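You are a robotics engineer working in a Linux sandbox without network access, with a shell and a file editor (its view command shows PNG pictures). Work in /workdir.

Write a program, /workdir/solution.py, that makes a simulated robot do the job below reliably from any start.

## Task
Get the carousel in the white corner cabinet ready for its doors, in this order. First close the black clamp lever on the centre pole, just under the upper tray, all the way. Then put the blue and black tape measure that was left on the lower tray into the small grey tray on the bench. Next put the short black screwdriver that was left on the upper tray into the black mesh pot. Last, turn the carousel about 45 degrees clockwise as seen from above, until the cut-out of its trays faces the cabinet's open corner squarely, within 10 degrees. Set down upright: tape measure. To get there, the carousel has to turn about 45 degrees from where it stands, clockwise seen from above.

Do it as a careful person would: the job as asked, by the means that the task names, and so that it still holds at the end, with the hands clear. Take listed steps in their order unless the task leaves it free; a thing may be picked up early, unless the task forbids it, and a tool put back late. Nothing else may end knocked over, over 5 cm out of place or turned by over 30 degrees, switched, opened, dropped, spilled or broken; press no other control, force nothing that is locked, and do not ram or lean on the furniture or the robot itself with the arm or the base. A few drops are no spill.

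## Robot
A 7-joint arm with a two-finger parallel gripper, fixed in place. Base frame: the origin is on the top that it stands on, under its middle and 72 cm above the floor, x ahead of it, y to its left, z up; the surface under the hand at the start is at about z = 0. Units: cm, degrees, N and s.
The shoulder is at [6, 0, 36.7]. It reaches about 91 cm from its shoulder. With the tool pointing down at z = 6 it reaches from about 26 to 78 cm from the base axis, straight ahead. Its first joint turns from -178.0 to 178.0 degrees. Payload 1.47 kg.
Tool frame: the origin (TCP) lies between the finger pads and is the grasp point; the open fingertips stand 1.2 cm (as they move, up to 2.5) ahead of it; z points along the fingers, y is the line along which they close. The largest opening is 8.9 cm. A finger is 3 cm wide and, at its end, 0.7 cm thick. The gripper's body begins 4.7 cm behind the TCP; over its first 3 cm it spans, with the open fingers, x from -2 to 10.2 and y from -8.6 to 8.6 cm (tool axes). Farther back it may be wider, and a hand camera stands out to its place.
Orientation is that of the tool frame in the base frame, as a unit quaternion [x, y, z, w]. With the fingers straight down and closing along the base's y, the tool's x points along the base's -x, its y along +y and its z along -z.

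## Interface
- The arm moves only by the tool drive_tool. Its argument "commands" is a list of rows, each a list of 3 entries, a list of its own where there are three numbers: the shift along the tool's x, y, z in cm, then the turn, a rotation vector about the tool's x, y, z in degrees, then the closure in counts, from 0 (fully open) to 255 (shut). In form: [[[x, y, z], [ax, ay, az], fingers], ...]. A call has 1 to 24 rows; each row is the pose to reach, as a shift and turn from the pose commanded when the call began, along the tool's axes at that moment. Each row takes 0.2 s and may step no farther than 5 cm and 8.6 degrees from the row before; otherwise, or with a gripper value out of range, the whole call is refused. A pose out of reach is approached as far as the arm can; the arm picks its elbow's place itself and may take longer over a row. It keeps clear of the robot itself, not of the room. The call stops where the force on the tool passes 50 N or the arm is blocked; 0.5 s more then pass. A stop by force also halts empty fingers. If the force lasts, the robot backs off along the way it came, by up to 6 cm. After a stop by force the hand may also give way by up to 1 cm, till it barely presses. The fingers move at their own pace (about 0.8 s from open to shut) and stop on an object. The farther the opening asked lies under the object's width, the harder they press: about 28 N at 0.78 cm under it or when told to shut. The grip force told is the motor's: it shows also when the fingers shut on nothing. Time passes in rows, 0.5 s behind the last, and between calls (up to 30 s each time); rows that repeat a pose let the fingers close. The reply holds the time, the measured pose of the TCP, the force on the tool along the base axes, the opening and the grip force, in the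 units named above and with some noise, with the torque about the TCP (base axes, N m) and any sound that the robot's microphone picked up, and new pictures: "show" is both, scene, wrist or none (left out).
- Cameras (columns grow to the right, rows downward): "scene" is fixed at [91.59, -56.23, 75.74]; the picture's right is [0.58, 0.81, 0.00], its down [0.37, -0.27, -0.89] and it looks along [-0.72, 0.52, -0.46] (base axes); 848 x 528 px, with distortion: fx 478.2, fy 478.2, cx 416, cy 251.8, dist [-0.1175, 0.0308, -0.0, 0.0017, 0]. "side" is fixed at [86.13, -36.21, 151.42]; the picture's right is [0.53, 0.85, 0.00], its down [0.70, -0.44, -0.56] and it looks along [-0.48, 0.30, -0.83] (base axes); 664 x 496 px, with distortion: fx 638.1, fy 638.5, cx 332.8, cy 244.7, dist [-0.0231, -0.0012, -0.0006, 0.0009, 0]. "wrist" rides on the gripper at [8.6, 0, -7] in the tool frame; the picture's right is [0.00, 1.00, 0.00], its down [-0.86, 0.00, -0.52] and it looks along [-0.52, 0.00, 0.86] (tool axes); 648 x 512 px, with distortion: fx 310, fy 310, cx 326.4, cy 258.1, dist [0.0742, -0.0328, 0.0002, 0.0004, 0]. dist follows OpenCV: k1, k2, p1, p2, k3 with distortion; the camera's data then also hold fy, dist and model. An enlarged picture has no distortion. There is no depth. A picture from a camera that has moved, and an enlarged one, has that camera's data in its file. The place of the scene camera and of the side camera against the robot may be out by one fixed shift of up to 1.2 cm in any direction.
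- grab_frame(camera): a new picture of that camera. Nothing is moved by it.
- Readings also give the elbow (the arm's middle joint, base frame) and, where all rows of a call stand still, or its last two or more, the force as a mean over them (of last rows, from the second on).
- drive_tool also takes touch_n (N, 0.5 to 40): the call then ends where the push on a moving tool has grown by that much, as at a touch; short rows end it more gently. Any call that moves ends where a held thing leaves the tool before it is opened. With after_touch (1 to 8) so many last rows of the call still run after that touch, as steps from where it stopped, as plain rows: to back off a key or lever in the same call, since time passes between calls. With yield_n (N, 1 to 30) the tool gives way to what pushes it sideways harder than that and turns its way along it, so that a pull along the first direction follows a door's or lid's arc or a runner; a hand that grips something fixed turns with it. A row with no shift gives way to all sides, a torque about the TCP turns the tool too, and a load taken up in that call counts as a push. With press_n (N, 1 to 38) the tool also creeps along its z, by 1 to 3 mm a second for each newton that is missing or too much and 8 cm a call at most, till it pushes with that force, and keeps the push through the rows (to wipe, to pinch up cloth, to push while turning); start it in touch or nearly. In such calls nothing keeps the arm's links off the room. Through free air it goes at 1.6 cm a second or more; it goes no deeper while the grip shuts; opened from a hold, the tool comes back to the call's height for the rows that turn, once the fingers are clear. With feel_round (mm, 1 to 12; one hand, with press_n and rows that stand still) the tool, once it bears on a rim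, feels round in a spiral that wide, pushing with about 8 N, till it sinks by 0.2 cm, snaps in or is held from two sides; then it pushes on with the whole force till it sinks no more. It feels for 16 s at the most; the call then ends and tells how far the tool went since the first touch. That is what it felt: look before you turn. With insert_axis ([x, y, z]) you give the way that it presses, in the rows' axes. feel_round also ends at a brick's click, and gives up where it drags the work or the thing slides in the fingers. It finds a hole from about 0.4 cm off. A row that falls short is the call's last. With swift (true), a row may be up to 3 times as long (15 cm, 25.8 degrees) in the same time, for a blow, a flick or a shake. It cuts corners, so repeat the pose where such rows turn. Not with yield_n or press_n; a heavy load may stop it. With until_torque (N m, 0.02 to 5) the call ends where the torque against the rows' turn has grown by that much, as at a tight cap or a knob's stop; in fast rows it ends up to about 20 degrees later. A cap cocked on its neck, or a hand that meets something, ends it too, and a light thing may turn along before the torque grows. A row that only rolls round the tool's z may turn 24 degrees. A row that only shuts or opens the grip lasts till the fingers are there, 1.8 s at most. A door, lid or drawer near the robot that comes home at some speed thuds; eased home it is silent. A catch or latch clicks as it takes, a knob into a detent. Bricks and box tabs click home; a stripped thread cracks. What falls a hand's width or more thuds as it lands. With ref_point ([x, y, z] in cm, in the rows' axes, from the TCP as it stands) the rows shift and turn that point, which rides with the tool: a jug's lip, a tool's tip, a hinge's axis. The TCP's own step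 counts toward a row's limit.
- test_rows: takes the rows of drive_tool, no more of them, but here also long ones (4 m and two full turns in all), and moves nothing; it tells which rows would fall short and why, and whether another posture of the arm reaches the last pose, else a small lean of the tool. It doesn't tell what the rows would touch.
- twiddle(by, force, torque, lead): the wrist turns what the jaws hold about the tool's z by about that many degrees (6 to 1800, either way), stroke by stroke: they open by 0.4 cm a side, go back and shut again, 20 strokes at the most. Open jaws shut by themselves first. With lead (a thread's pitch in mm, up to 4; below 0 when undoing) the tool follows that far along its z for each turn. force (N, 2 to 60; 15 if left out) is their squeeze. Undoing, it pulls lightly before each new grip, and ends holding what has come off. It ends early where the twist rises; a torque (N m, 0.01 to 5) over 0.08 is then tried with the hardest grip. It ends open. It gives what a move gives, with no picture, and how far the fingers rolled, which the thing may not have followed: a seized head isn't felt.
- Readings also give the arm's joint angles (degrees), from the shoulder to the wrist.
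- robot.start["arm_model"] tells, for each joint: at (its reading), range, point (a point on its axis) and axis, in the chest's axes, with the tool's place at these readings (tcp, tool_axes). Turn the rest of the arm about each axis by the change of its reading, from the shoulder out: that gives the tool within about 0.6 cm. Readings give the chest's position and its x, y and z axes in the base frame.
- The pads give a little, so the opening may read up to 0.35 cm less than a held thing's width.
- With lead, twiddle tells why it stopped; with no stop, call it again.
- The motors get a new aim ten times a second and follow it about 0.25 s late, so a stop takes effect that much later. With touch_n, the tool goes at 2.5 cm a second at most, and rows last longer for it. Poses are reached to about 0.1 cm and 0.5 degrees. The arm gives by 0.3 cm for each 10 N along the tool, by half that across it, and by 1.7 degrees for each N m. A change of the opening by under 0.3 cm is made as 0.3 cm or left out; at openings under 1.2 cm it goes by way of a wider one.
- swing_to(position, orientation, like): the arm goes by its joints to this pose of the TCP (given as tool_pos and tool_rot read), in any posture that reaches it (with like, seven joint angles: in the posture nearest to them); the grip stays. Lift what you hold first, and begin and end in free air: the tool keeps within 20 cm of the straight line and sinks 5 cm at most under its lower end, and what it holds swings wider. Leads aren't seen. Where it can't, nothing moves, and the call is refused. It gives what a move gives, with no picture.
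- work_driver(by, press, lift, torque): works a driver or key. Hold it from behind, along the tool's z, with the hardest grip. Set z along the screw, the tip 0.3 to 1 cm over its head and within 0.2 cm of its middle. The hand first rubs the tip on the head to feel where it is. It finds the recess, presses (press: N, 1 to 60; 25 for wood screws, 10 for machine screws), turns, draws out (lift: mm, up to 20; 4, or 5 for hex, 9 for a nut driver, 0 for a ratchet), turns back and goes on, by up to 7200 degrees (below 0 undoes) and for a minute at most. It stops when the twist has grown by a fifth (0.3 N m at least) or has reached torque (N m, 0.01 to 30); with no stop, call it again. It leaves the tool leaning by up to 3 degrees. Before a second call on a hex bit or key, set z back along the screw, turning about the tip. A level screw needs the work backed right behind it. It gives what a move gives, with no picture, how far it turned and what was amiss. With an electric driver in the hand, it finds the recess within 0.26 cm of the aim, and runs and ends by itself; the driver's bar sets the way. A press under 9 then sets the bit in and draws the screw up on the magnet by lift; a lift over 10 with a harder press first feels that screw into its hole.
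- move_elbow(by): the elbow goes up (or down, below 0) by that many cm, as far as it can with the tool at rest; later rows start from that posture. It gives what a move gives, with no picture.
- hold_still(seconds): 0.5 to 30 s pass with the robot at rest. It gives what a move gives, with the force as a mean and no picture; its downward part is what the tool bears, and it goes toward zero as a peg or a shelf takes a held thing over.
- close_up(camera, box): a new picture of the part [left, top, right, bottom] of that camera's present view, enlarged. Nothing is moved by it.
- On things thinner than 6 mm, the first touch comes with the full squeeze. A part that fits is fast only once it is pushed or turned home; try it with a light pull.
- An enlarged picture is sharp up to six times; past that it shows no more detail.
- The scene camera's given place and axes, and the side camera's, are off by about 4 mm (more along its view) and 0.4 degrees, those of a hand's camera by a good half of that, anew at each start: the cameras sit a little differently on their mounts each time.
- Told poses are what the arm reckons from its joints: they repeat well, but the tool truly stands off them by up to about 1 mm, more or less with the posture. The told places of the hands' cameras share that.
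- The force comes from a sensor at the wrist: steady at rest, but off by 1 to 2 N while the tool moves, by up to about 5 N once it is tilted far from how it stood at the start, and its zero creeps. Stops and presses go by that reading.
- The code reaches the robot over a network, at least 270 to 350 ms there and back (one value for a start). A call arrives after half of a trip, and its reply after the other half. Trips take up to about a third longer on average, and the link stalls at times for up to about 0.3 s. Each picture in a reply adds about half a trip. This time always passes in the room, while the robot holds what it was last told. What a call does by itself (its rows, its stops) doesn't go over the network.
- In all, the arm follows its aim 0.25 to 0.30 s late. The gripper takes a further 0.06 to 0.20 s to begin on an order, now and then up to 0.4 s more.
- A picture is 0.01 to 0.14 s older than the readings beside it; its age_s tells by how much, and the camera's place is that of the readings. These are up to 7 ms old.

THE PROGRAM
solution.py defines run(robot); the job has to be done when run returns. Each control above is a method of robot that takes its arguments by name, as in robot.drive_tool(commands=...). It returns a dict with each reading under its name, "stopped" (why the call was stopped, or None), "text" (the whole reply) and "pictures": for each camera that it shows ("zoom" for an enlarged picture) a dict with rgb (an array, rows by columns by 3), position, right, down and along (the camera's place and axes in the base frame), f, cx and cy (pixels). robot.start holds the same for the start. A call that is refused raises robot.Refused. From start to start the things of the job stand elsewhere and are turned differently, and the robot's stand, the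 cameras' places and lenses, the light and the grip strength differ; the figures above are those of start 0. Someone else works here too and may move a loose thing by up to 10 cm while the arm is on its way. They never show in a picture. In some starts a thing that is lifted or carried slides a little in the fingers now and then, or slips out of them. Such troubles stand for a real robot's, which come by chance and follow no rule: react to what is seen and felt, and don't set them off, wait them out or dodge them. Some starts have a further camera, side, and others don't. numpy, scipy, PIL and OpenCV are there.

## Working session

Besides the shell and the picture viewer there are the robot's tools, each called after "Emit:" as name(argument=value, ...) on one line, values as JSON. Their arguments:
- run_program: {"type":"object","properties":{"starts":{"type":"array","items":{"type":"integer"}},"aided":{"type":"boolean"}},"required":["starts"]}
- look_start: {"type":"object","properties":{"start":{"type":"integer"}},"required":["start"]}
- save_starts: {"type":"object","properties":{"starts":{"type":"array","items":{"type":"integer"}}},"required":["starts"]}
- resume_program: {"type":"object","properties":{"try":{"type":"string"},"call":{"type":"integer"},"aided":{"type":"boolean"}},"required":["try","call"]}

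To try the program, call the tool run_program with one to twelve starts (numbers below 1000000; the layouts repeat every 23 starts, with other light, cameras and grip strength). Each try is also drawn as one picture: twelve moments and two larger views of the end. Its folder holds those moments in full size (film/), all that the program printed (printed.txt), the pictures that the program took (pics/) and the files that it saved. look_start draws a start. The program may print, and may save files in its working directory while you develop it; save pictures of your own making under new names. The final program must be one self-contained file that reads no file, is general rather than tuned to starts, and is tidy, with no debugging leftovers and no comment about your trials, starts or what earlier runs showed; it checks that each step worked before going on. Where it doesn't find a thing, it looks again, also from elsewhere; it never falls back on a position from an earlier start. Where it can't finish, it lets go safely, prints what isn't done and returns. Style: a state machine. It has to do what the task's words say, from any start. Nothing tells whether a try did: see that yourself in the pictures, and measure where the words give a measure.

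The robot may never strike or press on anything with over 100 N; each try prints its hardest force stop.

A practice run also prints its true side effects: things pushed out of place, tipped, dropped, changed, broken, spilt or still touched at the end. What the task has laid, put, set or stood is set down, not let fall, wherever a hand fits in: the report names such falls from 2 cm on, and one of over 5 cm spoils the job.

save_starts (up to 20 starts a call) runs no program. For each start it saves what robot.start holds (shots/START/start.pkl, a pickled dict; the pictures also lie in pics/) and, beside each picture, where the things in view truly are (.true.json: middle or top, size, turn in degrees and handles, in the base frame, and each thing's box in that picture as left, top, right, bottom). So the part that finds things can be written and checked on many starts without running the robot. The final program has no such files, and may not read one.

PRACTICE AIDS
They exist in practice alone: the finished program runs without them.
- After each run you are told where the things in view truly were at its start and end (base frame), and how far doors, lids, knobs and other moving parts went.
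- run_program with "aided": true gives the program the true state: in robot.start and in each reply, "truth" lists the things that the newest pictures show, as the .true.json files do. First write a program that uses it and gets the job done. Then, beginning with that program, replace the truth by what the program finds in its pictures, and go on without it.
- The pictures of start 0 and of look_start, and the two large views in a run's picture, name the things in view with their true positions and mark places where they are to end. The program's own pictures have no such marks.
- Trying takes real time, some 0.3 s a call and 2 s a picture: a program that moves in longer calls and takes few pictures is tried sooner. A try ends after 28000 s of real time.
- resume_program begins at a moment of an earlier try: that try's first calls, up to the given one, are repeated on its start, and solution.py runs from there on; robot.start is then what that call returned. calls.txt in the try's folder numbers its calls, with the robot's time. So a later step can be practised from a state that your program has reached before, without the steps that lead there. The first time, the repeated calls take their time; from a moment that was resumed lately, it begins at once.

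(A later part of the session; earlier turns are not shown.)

```bash
cd /workdir; ls; ls src dev runs; wc -l src/*; cat src/a_geom.py src/b_shapes.py
```

```text
dev
m.png
m0.png
m1.png
m2.png
m3.png
m7.png
m_003_start4.png
m_003_start5.png
m_side.png
m_wrist.png
pics
runs
shots
solution.py
src
start0
summ.py
dev:
aid.py
aid0.py
dbg.py
e1.py
e2.py
e3.py
e4.py
e5.py
fake.py
g1.py
g2.py
g3.py
g4.py
g5.py
g6.py
kin.py
lay.py
lib.py
log.pkl
mk.sh
moves.pkl
t1.py
u.py
v1.py
v10.py
v11.py
v2.py
v3.py
v4.py
v5.py
v6.py
v7.py
v8.py
v9.py

runs:
003_start4
003_start5
004_start5
005_start5
006_start0
006_start7
007_start0
007_start4
008_start0
008_start2
008_start4
008_start5
009_start11
009_start15
009_start18
009_start2
009_start5
009_start9

src:
a_geom.py
b_shapes.py
c_plan.py
d_vision.py
e_motion.py
f_work.py
h_job.py
  117 src/a_geom.py
  127 src/b_shapes.py
  359 src/c_plan.py
  375 src/d_vision.py
  118 src/e_motion.py
  165 src/f_work.py
  165 src/h_job.py
 1426 total
"""Get the corner cabinet's carousel ready for its doors.

A state machine closes the clamp lever, moves the tape measure to the grey tray and the
screwdriver to the mesh pot, and turns the carousel square. The program knows the shapes of
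the things and of the arm; where they are it finds in its pictures. Units: cm, degrees, N.
"""
import itertools
from collections import Counter, namedtuple

import cv2
import numpy as np
from scipy.optimize import least_squares, minimize
from scipy.spatial.transform import Rotation

X, Y, Z = np.eye(3)


# ---------------------------------------------------------------- geometry

def unit(v):
    v = np.asarray(v, float)
    return v / np.linalg.norm(v, axis=-1, keepdims=True)


def rot(axis, degrees):
    """Rotation matrix about an axis, or a stack of them for an array of angles."""
    x, y, z = unit(axis)
    k = np.array([[0, -z, y], [z, 0, -x], [-y, x, 0]])
    a = np.radians(degrees)[..., None, None]
    return np.eye(3) + np.sin(a) * k + (1 - np.cos(a)) * (k @ k)


def heading(degrees):
    a = np.radians(degrees)
    return np.stack([np.cos(a), np.sin(a), np.zeros_like(a)], -1)


def bearing(v):
    return np.degrees(np.arctan2(v[1], v[0]))


def wrap(degrees, period=360):
    return (degrees + period / 2) % period - period / 2


def frame(origin, axes=np.eye(3)):
    pose = np.eye(4)
    pose[:3, :3], pose[:3, 3] = axes, origin
    return pose


def flat_frame(x, y, yaw, z=0.0):
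    return frame([x, y, z], rot(Z, yaw))


def tool_frame(tcp, along, closing):
    """Tool pose whose fingers point along one direction and close along another."""
    z = unit(along)
    y = unit(closing - z * (closing @ z))
    return frame(tcp, np.column_stack([np.cross(y, z), y, z]))


def shifted(pose, by):
    return frame(pose[:3, 3] + by, pose[:3, :3])


def backed_off(pose, by):
    return shifted(pose, -by * pose[:3, 2])


def to_base(pose, points):
    return np.asarray(points, float) @ pose[:3, :3].T + pose[:3, 3]


def to_local(pose, points):
    return (np.asarray(points, float) - pose[:3, 3]) @ pose[:3, :3]


def offset(a, b):
    """Shift and rotation vector that lead from pose a to pose b, in a's axes."""
    step = np.linalg.inv(a) @ b
    return step[:3, 3], Rotation.from_matrix(step[:3, :3]).as_rotvec(degrees=True)


def between(a, b, step=1.5, turn=5.0):
    """Poses along the straight way from a to b, without a."""
    shift, spin = offset(a, b)
    n = int(np.ceil(max(np.linalg.norm(shift) / step, np.linalg.norm(spin) / turn, 1)))
    return [a @ frame(shift * t, Rotation.from_rotvec(spin * t, degrees=True).as_matrix())
            for t in np.arange(1, n + 1) / n]


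def arc(radius, first, last, count, z=0.0):
    return radius * heading(np.linspace(first, last, count)) + z * Z


def beyond(*excess):
    """Signed distance to a solid from the amounts by which each of its sides is passed."""
    outside = np.sqrt(sum(np.maximum(e, 0) ** 2 for e in excess))
    return outside + np.minimum(np.maximum.reduce(excess), 0)


def box_distance(p, low, high):
    return beyond(*[np.maximum(low[i] - p[..., i], p[..., i] - high[i]) for i in range(3)])


def post_distance(p, x, y, radius, low, high):
    return beyond(np.hypot(p[..., 0] - x, p[..., 1] - y) - radius,
                  np.maximum(low - p[..., 2], p[..., 2] - high))


def rod_distance(p, a, b, radius):
    a, b = np.asarray(a, float), np.asarray(b, float)
    t = np.clip((p - a) @ (b - a) / ((b - a) @ (b - a)), 0, 1)
    return np.linalg.norm(p - a - t[..., None] * (b - a), axis=-1) - radius


# ---------------------------------------------------------------- shapes
# Cabinet frame: origin on the bench under the pole, x out through the open corner.
# Carousel frame: the same origin, x through the middle of the trays' cut-out.

LOWER_TRAY, UPPER_TRAY = 9.4, 40.9
TRAY_DEPTH, TRAY_LIP = 2.3, 1.2
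RAIL_RADIUS, RAIL_HEIGHT, RAIL_EDGE = 40.25, 4.3, 7.8
RIB_RADII, RIB_END = np.arange(9.0, 37.1, 3.5), 49.7
POLE_RADIUS = 1.25
PANEL_INNER, PANEL_OUTER, PANEL_FRONT, PANEL_BACK, PANEL_TOP = 42.1, 44.0, 9.5, -46.8, 85.5
LEVER_BEARING, LEVER_PIVOT, LEVER_TRAVEL = -93.0, np.array([7.4, 34.6]), 70.0
LEVER_SPINE = np.array([[7.6, 34.6], [8.1, 31.3], [10.3, 28.2], [13.9, 26.9]])
BIN_HALF, BIN_HEIGHT, BIN_FLOOR = np.array([5.2, 7.2]), 4.6, 0.3
POT_RADIUS, POT_HEIGHT, POT_FLOOR = 4.0, 9.8, 0.5
STAND_TOP = 10.0
STAND_LOW, STAND_HIGH, MAST = (-14, -13.2, 0), (14, 21.2, STAND_TOP), (-9.5, 16.5)

# Along the bench's edges, from the pole: its front edge, and room kept for the doors and tools.
BENCH_EDGE, DOOR_TOP, CLUTTER_TOP = 77.2, 5.8, 6.5
BENCH = (-50, -50, 0), (BENCH_EDGE, 150, 0)
LEVELS = UPPER_TRAY, STAND_TOP, LOWER_TRAY, DOOR_TOP, 0.0
DOOR_SIDES, DOOR_ENDS = ((-16.4, 14.3), (19.5, 49.8)), (55.8, 130.0)
BENCH_CLUTTER = [((-17, 55, 0), (50.5, 137, DOOR_TOP)), ((26, 55, 0), (34, 62, 11)), ((-1, 55, 0), (7, 62, 11)),
                 ((39, 21, 0), (47, 49, 5.5)), ((-60, 44, 0), (-17, 140, 10))]


def rail_outline():
    """The rail round a carousel tray, in the carousel frame."""
    edge = [(2.7, 2.7), (4.2, 2.3), (7.5, 2.6), (20, RAIL_EDGE), (35, RAIL_EDGE), (37.3, 7.1), (39.2, 5.2)]
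    half = np.column_stack([edge, np.zeros(len(edge))]) @ rot(Z, -45).T
    half = np.vstack([half, arc(RAIL_RADIUS, -41.7, -180, 56)])
    return np.vstack([half, half[-2:0:-1] * [1, -1, 1]])


def rail_distance_map(reach=60, cell=0.1):
    size = int(2 * reach / cell) + 1
    inside = np.zeros((size, size), np.uint8)
    cv2.fillPoly(inside, [np.round((rail_outline()[:, :2] + reach) / cell).astype(np.int32)], 1)
    table = cell * (cv2.distanceTransform(1 - inside, cv2.DIST_L2, 5)
                    - cv2.distanceTransform(inside, cv2.DIST_L2, 5))

    def look_up(p):
        i = np.clip((p[..., :2] + reach) / cell + 0.5, 0, size - 1).astype(int)
        return table[i[..., 1], i[..., 0]]
    return look_up


outside_rail = rail_distance_map()


def lever_points(points, opening):
    """Points (radius, height) of the open lever at another opening, in the carousel frame."""
    a = np.radians(LEVER_TRAVEL - opening)
    turn = np.array([[np.cos(a), np.sin(a)], [-np.sin(a), np.cos(a)]])
    r, z = ((np.asarray(points) - LEVER_PIVOT) @ turn.T + LEVER_PIVOT).T
    return r[..., None] * heading(LEVER_BEARING) + z[..., None] * Z


def tape_distance(p):
    face = np.where(p[..., 2] > 0, np.hypot(p[..., 0], p[..., 2]) - 3.6,
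                    beyond(np.abs(p[..., 0]) - 3.6, -3.35 - p[..., 2]))
    return beyond(face, np.abs(p[..., 1]) - 1.65)


def driver_distance(p):
    return np.minimum(rod_distance(p, (-3.4, 0, 0), (-1.0, 0, 0), 1.75), rod_distance(p, (0, 0, 0), (4.4, 0, 0), 0.3))


def pot_distance(p):
    return beyond(np.abs(np.hypot(p[..., 0], p[..., 1]) - POT_RADIUS) - 0.2, p[..., 2] - POT_HEIGHT)


def bin_distance(p):
    flare = 0.1 * np.clip(BIN_HEIGHT - p[..., 2], 0, BIN_HEIGHT)
    wall = beyond(np.abs(p[..., 0]) - BIN_HALF[0] + flare, np.abs(p[..., 1]) - BIN_HALF[1] + flare)
    return beyond(np.abs(wall) - 0.15, p[..., 2] - BIN_HEIGHT)


SOLIDS = {"tape": tape_distance, "driver": driver_distance, "pot": pot_distance, "bin": bin_distance}
TAPE_HALF_HEIGHT, DRIVER_RADIUS, DRIVER_TIP, HANDLE_WIDTH, SHAFT_WIDTH = 3.35, 1.7, 4.75, 3.5, 0.56
LOAD_BALLS = {
    "tape": np.array([(x, 0, z, 1.6) for x in (-2, 0, 2) for z in (-1.75, 0)] + [(-1, 0, 1.6, 1.6), (1.2, 0, 1.6, 1.7)]
                     + [(x, y, -3.05, 0.3) for x in (-3.3, 3.3) for y in (-1.25, 1.25)]),
    "driver": np.array([(-3.3, 0, 0, 1.75), (-2, 0, 0, 1.7), (-0.6, 0, 0, 1.4), (1.6, 0, 0, 0.3), (3, 0, 0, 0.3),
                        (4.4, 0, 0, 0.3)])}


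# Balls that cover the arm's links, with all joints at zero: link, x, y, z, radius.
LINK_BALLS = np.array([
    (0, 6, 0, 14, 5.0), (0, 6, 0, 19, 4.8), (0, 6, 0, 24, 4.8), (0, 6, 0, 29, 4.9),
    (0, 6, -1, 36, 5.1), (0, 6, 3, 36.7, 5.0),
    (1, 6, 7.3, 36.7, 5.4), (1, 6, 7.3, 42, 5.3), (1, 6, 7.3, 47, 5.2), (1, 6, 0, 47, 4.9),
    (1, 6, 0, 52, 4.6), (1, 6, 0, 56, 4.5),
    (2, 6.8, 0, 60, 4.5), (2, 9, 1, 63.5, 4.5), (2, 11.25, 1.5, 66, 4.8), (2, 11.25, -3, 66, 4.4),
    (3, 11.25, -7.3, 66, 4.7), (3, 7.4, -7.2, 70, 4.2), (3, 3.5, -6.6, 74, 4.6), (3, 3.5, -3, 74, 4.3),
    (3, 3.5, 0.3, 74, 4.6), (3, 3.5, 0, 79, 4.4), (3, 3.5, 0, 83, 4.4),
    (4, 3.5, -0.5, 86.5, 4.4), (4, 3.5, -4.5, 90.5, 3.9), (4, 3.5, -6.6, 95, 3.7),
    (4, 3.5, -6.2, 100.25, 4.4), (4, 3.5, -2.5, 100.25, 4.1),
    (5, 3.5, 0.3, 100.25, 4.3), (5, -0.4, 0, 100.6, 4.1), (5, -4.2, 0, 100.3, 4.4), (5, -3.6, 0, 104.5, 4.2)])

# Shoulder, elbow and wrist, with all joints at zero: link and point.
BENDS = ((0, (6, 0, 36.7)), (2, (11.25, 0, 66)), (4, (3.5, 0, 100.25)))

# Balls that cover the gripper's body and what is mounted on it, in the tool frame.
BODY_BALLS = np.array(
    [(0, 0, -16.5, 4.0), (0, -4.4, -16.5, 1.4), (-4.2, 0, -8.8, 1.9), (-4.2, 0, -10.8, 1.9),
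     (9.3, 0, -8.2, 2.4), (6.2, 0, -10.6, 1.3)]
    + [(0, y, -13, 3.8) for y in (-1.2, 1.2)] + [(0, y, -9.7, 3.2) for y in (-2.1, 2.1)]
    + [(x, y, -6.3, 1.9) for x in (-0.9, 0.9) for y in (-3.5, -1.2, 1.2, 3.5)])
FULL_OPENING = 8.89


def finger_reach(opening):
    """How far the fingertips stand ahead of the TCP."""
    return np.interp(opening, [0, 3.7, 6.0, 7.5, FULL_OPENING], [2.5, 2.4, 2.1, 1.7, 1.2])


def finger_balls(opening):
    half, tip = opening / 2, finger_reach(opening)
    knee = [np.interp(opening, [0, 3.7, FULL_OPENING], v) for v in ([4.3, 6.0, 7.8], [-4.4, -5.0, -6.8])]
    balls = [(x, half + 0.33, tip - back, 0.4) for x in (-1.25, 1.25) for back in (0.35, 1.5, 2.6, 3.7)]
    balls += [(0, half + 0.33, tip - 0.35, 0.4), (0, half + 0.6, tip - 1.4, 0.8), (0, half + 0.6, tip - 2.9, 0.8)]
    balls += [(x, half + 0.9, tip - 4.6, 0.9) for x in (-0.7, 0.7)]
    balls += [(0, half + 2.4, tip - 6.0, 1.2), (0, *knee, 1.2)]
    return np.vstack([balls, np.array(balls) * [1, -1, 1, 1]])
```

```bash
cd /workdir; cat src/c_plan.py
```

```text
# ---------------------------------------------------------------- planning

class Room:
    """What the arm has to keep clear of. Things are named so that a step can leave some out."""

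    def __init__(self):
        self.cabinet = None
        self.turn = 0.0
        self.lever_opening = LEVER_TRAVEL
        self.things = {}

    @property
    def carousel(self):
        return self.cabinet @ flat_frame(0, 0, self.turn)

    def over_bench(self, points):
        """How far points lie inside the bench's front edge."""
        return BENCH_EDGE - to_local(self.cabinet, points) @ heading(-45)

    def has_surface(self, level, points):
        """Whether there is something to rest on at this level, above or below the points."""
        if level in (LOWER_TRAY, UPPER_TRAY):
            return outside_rail(to_local(self.carousel, points)) < 0
        if level == STAND_TOP:
            return box_distance(points * [1, 1, 0], STAND_LOW, STAND_HIGH) <= 0
        along = to_local(self.cabinet, points * [1, 1, 0]) @ rot(Z, -45)
        if level == DOOR_TOP:
            return box_distance(along, *BENCH_CLUTTER[0]) <= 0
        return box_distance(along, *BENCH) <= 0

    def level_under(self, point):
        """Height of the surface under a point; minus infinity off the bench."""
        return next((level for level in LEVELS if level < point[2] and self.has_surface(level, point)), -np.inf)

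    def distance(self, points, without=()):
        c = to_local(self.cabinet, points)
        mirrored = np.stack([c[..., 0], np.abs(c[..., 1]), c[..., 2]], -1) @ rot(Z, -45)
        bench = c @ rot(Z, -45)
        parts = [
            c[..., 2],
            box_distance(points, STAND_LOW, STAND_HIGH),
            post_distance(points, *MAST, 3.0, 0, 92),
            post_distance(points, MAST[0] + 4, MAST[1] - 1, 8.0, 76, 92),
            box_distance(mirrored, (PANEL_BACK, PANEL_INNER, 0), (PANEL_FRONT, PANEL_OUTER, PANEL_TOP)),
            box_distance(mirrored, (PANEL_BACK, -3, 82), (PANEL_FRONT, PANEL_OUTER, PANEL_TOP)),
            box_distance(mirrored, (PANEL_BACK, -3, 0), (PANEL_FRONT, PANEL_OUTER, 2.5)),
            post_distance(c, 0, 0, 27, 77.5, PANEL_TOP),
            post_distance(c, 0, 0, 3.2, 70, PANEL_TOP)]
        parts += [box_distance(bench, low, high) for low, high in BENCH_CLUTTER]
        if "hub" not in without:
            parts += [post_distance(c, 0, 0, POLE_RADIUS + 0.1, 0, PANEL_TOP),
                      post_distance(c, 0, 0, 3.6, 29, 39), post_distance(c, 0, 0, 6.0, 32, 39),
                      post_distance(c, 0, 0, 8.6, 34, 39)]
        t = to_local(self.carousel, points)
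        out, z = outside_rail(t), t[..., 2]
        for level in (LOWER_TRAY, UPPER_TRAY):
            parts += [beyond(out - TRAY_LIP, np.maximum(level - TRAY_DEPTH - z, z - level)),
                      beyond(np.abs(out), np.maximum(level - z, z - level - RAIL_HEIGHT)) - 0.35]
        if "lever" not in without:
            spine = lever_points(LEVER_SPINE, self.lever_opening)
            parts += [rod_distance(t, a, b, 1.0) for a, b in zip(spine, spine[1:])]
        parts += [SOLIDS[name](to_local(pose, points)) for name, pose in self.things.items() if name not in without]
        return np.minimum.reduce(parts)


class Arm:
    """Kinematics, from the robot's own arm model. All methods take stacks of postures."""

    def __init__(self, start):
        model = start["arm_model"]
        points, axes = np.array(model["point"], float), unit(model["axis"])
        tcp, tool = np.array(model["tcp"], float), np.array(model["tool_axes"], float).T
        for i in range(7):
            back = rot(axes[i], -model["at"][i])
            points[i + 1:] = (points[i + 1:] - points[i]) @ back.T + points[i]
            axes[i + 1:] = axes[i + 1:] @ back.T
            tcp, tool = back @ (tcp - points[i]) + points[i], back @ tool
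        chest = np.array(start["chest position"], float)
        self.points, self.axes = points + chest, axes
        self.tool = frame(tcp + chest, Rotation.from_matrix(tool).as_matrix())
        self.low, self.high = np.array(model["range"], float).T + [[4], [-4]]

    def links(self, q):
        q = np.atleast_2d(q)
        joints = np.tile(np.eye(4), (7, len(q), 1, 1))
        for i in range(7):
            turn = rot(self.axes[i], q[:, i])
            joints[i, :, :3, :3], joints[i, :, :3, 3] = turn, self.points[i] - turn @ self.points[i]
            if i:
                joints[i] = joints[i - 1] @ joints[i]
        return joints

    def pose(self, q):
        return self.links(q)[6] @ self.tool

    def swivel(self, links):
        """How far the elbow is turned down from the top, about the line from shoulder to wrist."""
        shoulder, elbow, wrist = (links[i, :, :3, :3] @ point + links[i, :, :3, 3] for i, point in BENDS)
        axis = unit(wrist - shoulder)
        out, up = (unit(np.cross(axis, v)) for v in (elbow - shoulder, Z))
        return np.degrees(np.arccos(np.clip((out * up).sum(1), -1, 1)))

    def reach(self, poses, seeds, rounds=40):
        """Postures near the seeds that reach the poses, and which of them do."""
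        q = np.array(np.atleast_2d(seeds), float)
        poses = np.broadcast_to(poses, (len(q), 4, 4))
        left = np.arange(len(q))
        for _ in range(rounds):
            links = self.links(q[left])
            tool, goal = links[6] @ self.tool, poses[left]
            spin = Rotation.from_matrix(goal[:, :3, :3] @ tool[:, :3, :3].transpose(0, 2, 1)).as_rotvec()
            error = np.hstack([goal[:, :3, 3] - tool[:, :3, 3], 25 * spin])
            size = np.linalg.norm(error, axis=1)
            axes = np.einsum("knij,kj->nki", links[..., :3, :3], self.axes)
            at = np.einsum("knij,kj->nki", links[..., :3, :3], self.points) + links[..., :3, 3].transpose(1, 0, 2)
            jacobian = np.concatenate([np.cross(axes, tool[:, None, :3, 3] - at), 25 * axes], 2)
            normal = jacobian.transpose(0, 2, 1) @ jacobian + (0.5 + size)[:, None, None] * np.eye(6)
            step = np.degrees(jacobian @ np.linalg.solve(normal, error[..., None]))[..., 0]
            step *= np.minimum(1, 30 / (np.abs(step).max(1, keepdims=True) + 1e-9))
            q[left] = np.clip(q[left] + step, self.low, self.high)
            left = left[size > 0.03]
            if not len(left):
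                break
        reached = np.ones(len(q), bool)
        reached[left] = False
        return q, reached


class Planner:
    """Finds postures and joint paths that keep the arm, the hand and its load in free air."""

    ARM_MARGIN, BODY_MARGIN, MOST_SWIVEL = 1.5, 0.5, 76.0
    JOINT_WEIGHT = np.array([1.2, 1.2, 1.0, 1.0, 0.6, 0.6, 0.3])

    def __init__(self, arm, room):
        self.arm, self.room = arm, room
        self.random = np.random.default_rng(0)
        self.link = LINK_BALLS[:, 0].astype(int)
        z = LINK_BALLS[:, 3]
        self.folding = np.nonzero((self.link[:, None] <= 1) & (z[None] > 78) & (z[None] - z[:, None] > 33))

    def hand_balls(self, opening, load):
        body = BODY_BALLS + [0, 0, 0, self.BODY_MARGIN]
        return np.vstack([body, finger_balls(opening)] + ([] if load is None else [load]))

    def hand_gaps(self, poses, opening, load=None, without=()):
        balls, poses = self.hand_balls(opening, load), np.asarray(poses)
        points = balls[:, :3] @ poses[..., :3, :3].swapaxes(-1, -2) + poses[..., None, :3, 3]
        return self.room.distance(points, without) - balls[:, 3]

    def arm_gaps(self, links, opening, load=None):
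        """Room left round the links, and between the robot's own parts."""
        own = links[self.link]
        points = (np.einsum("knij,kj->kni", own[..., :3, :3], LINK_BALLS[:, 1:4]) + own[..., :3, 3]).swapaxes(0, 1)
        radius, moving, inner = LINK_BALLS[:, 4], self.link > 0, self.link <= 3
        gaps = [self.room.distance(points[:, moving]) - radius[moving] - self.ARM_MARGIN]
        i, j = self.folding
        gaps.append(np.linalg.norm(points[:, i] - points[:, j], axis=-1) - radius[i] - radius[j] - 1.0)
        tool = links[6] @ self.arm.tool
        balls = self.hand_balls(opening, load)
        balls = balls[(balls[:, 3] > 0.7) & (balls[:, 2] > -12)]
        local = (points[:, inner] - tool[:, None, :3, 3]) @ tool[:, :3, :3]
        square = (local ** 2).sum(-1)[..., None] + (balls[:, :3] ** 2).sum(-1) - 2 * local @ balls[:, :3].T
        gaps.append((np.sqrt(np.maximum(square, 0)) - balls[:, 3]).min(-1) - radius[inner] - 1.5)
        gaps.append((self.MOST_SWIVEL - self.arm.swivel(links)[:, None]) / 4)
        return np.hstack(gaps)

    def gaps(self, q, opening, load=None):
        """All the gaps of a posture on the move: above whatever lies about, and a load over the bench."""
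        links = self.arm.links(q)
        tool, balls = links[6] @ self.arm.tool, self.hand_balls(opening, load)
        lowest = (tool[:, 2, :3] @ balls[:, :3].T + tool[:, 2, 3:] - balls[:, 3]).min(1, keepdims=True)
        gaps = [self.arm_gaps(links, opening, load), self.hand_gaps(tool, opening, load), lowest - CLUTTER_TOP]
        if load is not None:
            gaps.append(self.room.over_bench(tool[:, None, :3, 3]) - 2)
        return np.hstack(gaps)

    def hand_clearance(self, poses, opening, load=None, without=()):
        return self.hand_gaps(poses, opening, load, without).min(-1)

    def arm_clearance(self, q, opening, load=None):
        return self.arm_gaps(self.arm.links(q), opening, load).min(1)

    def effort(self, a, b):
        return np.linalg.norm((a - b) * self.JOINT_WEIGHT, axis=-1)

    def follow(self, q, courses, opening, load=None):
        """Drive postures along their courses as the arm would: last postures and least clearance."""
        least = self.arm_clearance(q, opening, load)
        for poses in np.swapaxes(courses, 0, 1):
            after, reached = self.arm.reach(poses, q, 10)
            limits = np.minimum(after - self.arm.low, self.arm.high - after).min(1) / 2 - 0.5
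            least = np.minimum.reduce([least, self.arm_clearance(after, opening, load), limits])
            least[~reached | (np.abs(after - q).max(1) > 25)] = -9
            q = after
        return q, least

    def ranked(self, courses, merits, near, opening, load=None):
        """Ways to drive the courses (rows of tool poses), best first: course index, first and last posture."""
        order, ways = np.argsort(-np.asarray(merits)), []
        for batch in np.split(order, range(32, len(order), 32))[:8] if len(order) else []:
            q, index = self.postures(np.asarray(courses)[batch, 0], near, opening, load, max(20, 400 // len(batch)))
            if len(q):
                last, room = self.follow(q, np.asarray(courses)[batch[index], 1:], opening, load)
                worth = np.asarray(merits)[batch[index]] + np.minimum(room, 2.5) - self.effort(q, near) / 50
                ways += [way[1:] for way in zip(room, worth, batch[index], q, last) if way[0] > 0]
            if len({way[1] for way in ways}) >= 8:
                break
        distinct = []
        for _, i, first, last in sorted(ways, key=lambda way: -way[0]):
            if len(distinct) < 12 and all(i != j or self.effort(first, q) > 40 for j, q, _ in distinct):
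                distinct.append((i, first, last))
        return distinct

    def postures(self, poses, near, opening, load=None, tries=24):
        """Postures that reach the poses with the links clear, and the index of each one's pose."""
        poses = np.asarray(poses).reshape(-1, 4, 4)
        index = np.repeat(np.arange(len(poses)), tries)
        wrist = poses[index, :3, 3] - 24 * poses[index, :3, 2] - self.arm.points[0]
        seeds = self.random.uniform([-70, -30, -110, 30, -170, -60, -170], [70, 100, 110, 160, 170, 150, 170],
                                    (len(index), 7))
        seeds[:, 0] += bearing(wrist.T)
        seeds[::6] = near + self.random.normal(0, 15, seeds[::6].shape)
        seeds[::tries] = near
        q, good = self.arm.reach(poses[index], np.clip(seeds, self.arm.low, self.arm.high))
        good &= (np.abs(q[:, 0]) < 150) & (np.abs(q[:, 2]) < 140) & (q[:, 1] > -60) & (q[:, 3] > 22)
        q, index = q[good], index[good]
        good = self.arm_clearance(q, opening, load) > 0 if len(q) else []
        return q[good], index[good]


class PathSearch:
    """Looks for joint waypoints from a posture to any of some goals: first a free way, then a roomy one."""

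    LEAST, COMFORT, SPACING = 0.5, 3.0, 3.5

    def __init__(self, planner, start, goals, opening, load):
        self.effort, self.random, self.arm = planner.effort, planner.random, planner.arm
        self.weight = planner.JOINT_WEIGHT
        self.gaps = lambda q: planner.gaps(q, opening, load)
        self.ends = np.array([start, *goals], float)
        self.spare = self.gaps(self.ends).min(1) - 0.1

    def slack(self, q, margin):
        """Clearance beyond a margin that tapers towards tight ends."""
        needed = np.minimum(margin, (self.spare + 0.04 * self.effort(q[:, None], self.ends)).min(1))
        return self.gaps(q).min(1) - needed

    def line(self, a, b):
        return np.linspace(a, b, int(self.effort(a, b) / 1.2) + 3)[1:]

    def is_free(self, a, b, margin):
        line = self.line(a, b)
        return self.slack(line[::4], margin).min() >= 0 and self.slack(line, margin).min() >= 0

    def find(self, rounds):
        for goal in self.ends[1:5]:
            if self.is_free(self.ends[0], goal, self.COMFORT - 0.5):
                return [self.ends[0], goal]
        way = self.connect(rounds)
        if way is None:
            return None
        way = self.straighten(way, np.full(len(way), self.LEAST))
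        band = self.relax(way)
        if band is None:
            return way
        return self.straighten(band, np.minimum(0.8 * self.gaps(band).min(1), self.COMFORT - 0.6))

    def crawl(self, q, target, steps):
        """Go towards a target, sliding along what is in the way. Returns the postures passed."""
        passed = []
        for _ in range(steps):
            line = self.line(q, target)[:40]
            free = np.append(self.slack(line, self.LEAST) >= 0, False).argmin()
            if free > 2 or free == len(line):
                q = line[free - 1]
            else:
                towards = unit((target - q) * self.weight)
                moves = 3.0 * unit(towards + self.random.normal(0, 0.8, (30, 7))) / self.weight
                tries = np.clip(q + moves, self.arm.low, self.arm.high)
                slack = self.slack(np.vstack([tries, (q + tries) / 2]), self.LEAST).reshape(2, -1).min(0)
                gain = self.effort(q, target) - self.effort(tries, target)
                gain = np.where(slack >= 0, gain + 2 * np.minimum(slack, 0.8), -9)
                if gain.max() < 0.8:
                    break
                q = tries[gain.argmax()]
            passed.append(q)
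            if self.effort(q, target) < 1e-6:
                break
        return passed

    def connect(self, rounds):
        """Grow random trees from the start and from the goals until they meet."""
        nodes = [[self.ends[0]], list(self.ends[1:])]
        parents = [[None] * len(roots) for roots in nodes]

        def grow(side, target, steps):
            i = int(np.argmin(self.effort(np.array(nodes[side]), target)))
            for q in self.crawl(nodes[side][i], target, steps):
                nodes[side].append(q)
                parents[side].append(i)
                i = len(nodes[side]) - 1
            return i

        def branch(side, i):
            while i is not None:
                yield nodes[side][i]
                i = parents[side][i]

        for k in range(rounds):
            side, tips = k % 2, [0, 0]
            middle = self.ends[0] + self.random.uniform() * (self.random.choice(self.ends[1:]) - self.ends[0])
            target = middle + self.random.normal(0, self.random.uniform(0, 20 + k), 7)
            tips[side] = grow(side, np.clip(target, self.arm.low, self.arm.high), 10)
            tips[1 - side] = grow(1 - side, nodes[side][tips[side]], 25)
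            if self.effort(nodes[0][tips[0]], nodes[1][tips[1]]) < 1e-6:
                return list(branch(0, tips[0]))[::-1] + list(branch(1, tips[1]))[1:]
        return None

    def straighten(self, way, margins):
        """Leave out the waypoints that are not needed to keep the margins."""
        short, i = [way[0]], 0
        while i < len(way) - 1:
            for j in range(len(way) - 1, i, -1):
                line = self.line(way[i], way[j])
                needed = np.interp(np.linspace(i, j, len(line) + 1)[1:], np.arange(len(way)), margins)
                if j == i + 1 or all(self.slack(line[::n], needed[::n]).min() >= 0 for n in (6, 1)):
                    break
            short.append(way[j])
            i = j
        return short

    def relax(self, way):
        """Treat the way as an elastic band that obstacles push away; returns its roomiest free state."""
        probes = np.vstack([np.zeros(7), 0.3 * np.diag(1 / self.weight)])
        band, best, least_cost = np.array(way), None, np.inf
        for _ in range(45):
            along = np.append(0, np.cumsum(self.effort(band[1:], band[:-1])))
            even = np.linspace(0, along[-1], int(along[-1] / self.SPACING) + 3)
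            band = np.column_stack([np.interp(even, along, joint) for joint in band.T])
            room = self.gaps(band).min(1)
            cost = len(band) + (np.maximum(self.COMFORT - room, 0) ** 2).sum()
            if cost < least_cost and self.slack((band[1:] + band[:-1]) / 2, self.LEAST - 0.2).min() >= 0:
                best, least_cost = band.copy(), cost
            tension = np.clip(0.2 * room[1:-1, None] - 0.1, 0.02, 0.5)
            band[1:-1] += tension * (band[2:] + band[:-2] - 2 * band[1:-1])
            tight = 1 + np.nonzero(room[1:-1] < self.COMFORT)[0]
            if len(tight):
                gaps = self.gaps((band[tight, None] + probes).reshape(-1, 7)).reshape(len(tight), 8, -1)
                soft = -0.3 * np.log(np.exp(-gaps / 0.3).sum(-1))
                slope = (soft[:, 1:] - soft[:, :1]) / 0.3
                tangent = unit((band[tight + 1] - band[tight - 1]) * self.weight)
                slope -= tangent * (slope * tangent).sum(1, keepdims=True)
                push = np.clip(0.15 * (self.COMFORT - room[tight, None]), 0, 0.3)
                step = slope * push / ((slope ** 2).sum(1, keepdims=True) + 0.05) / self.weight
                band[tight] = np.clip(band[tight] + step, self.arm.low, self.arm.high)
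        return best
```

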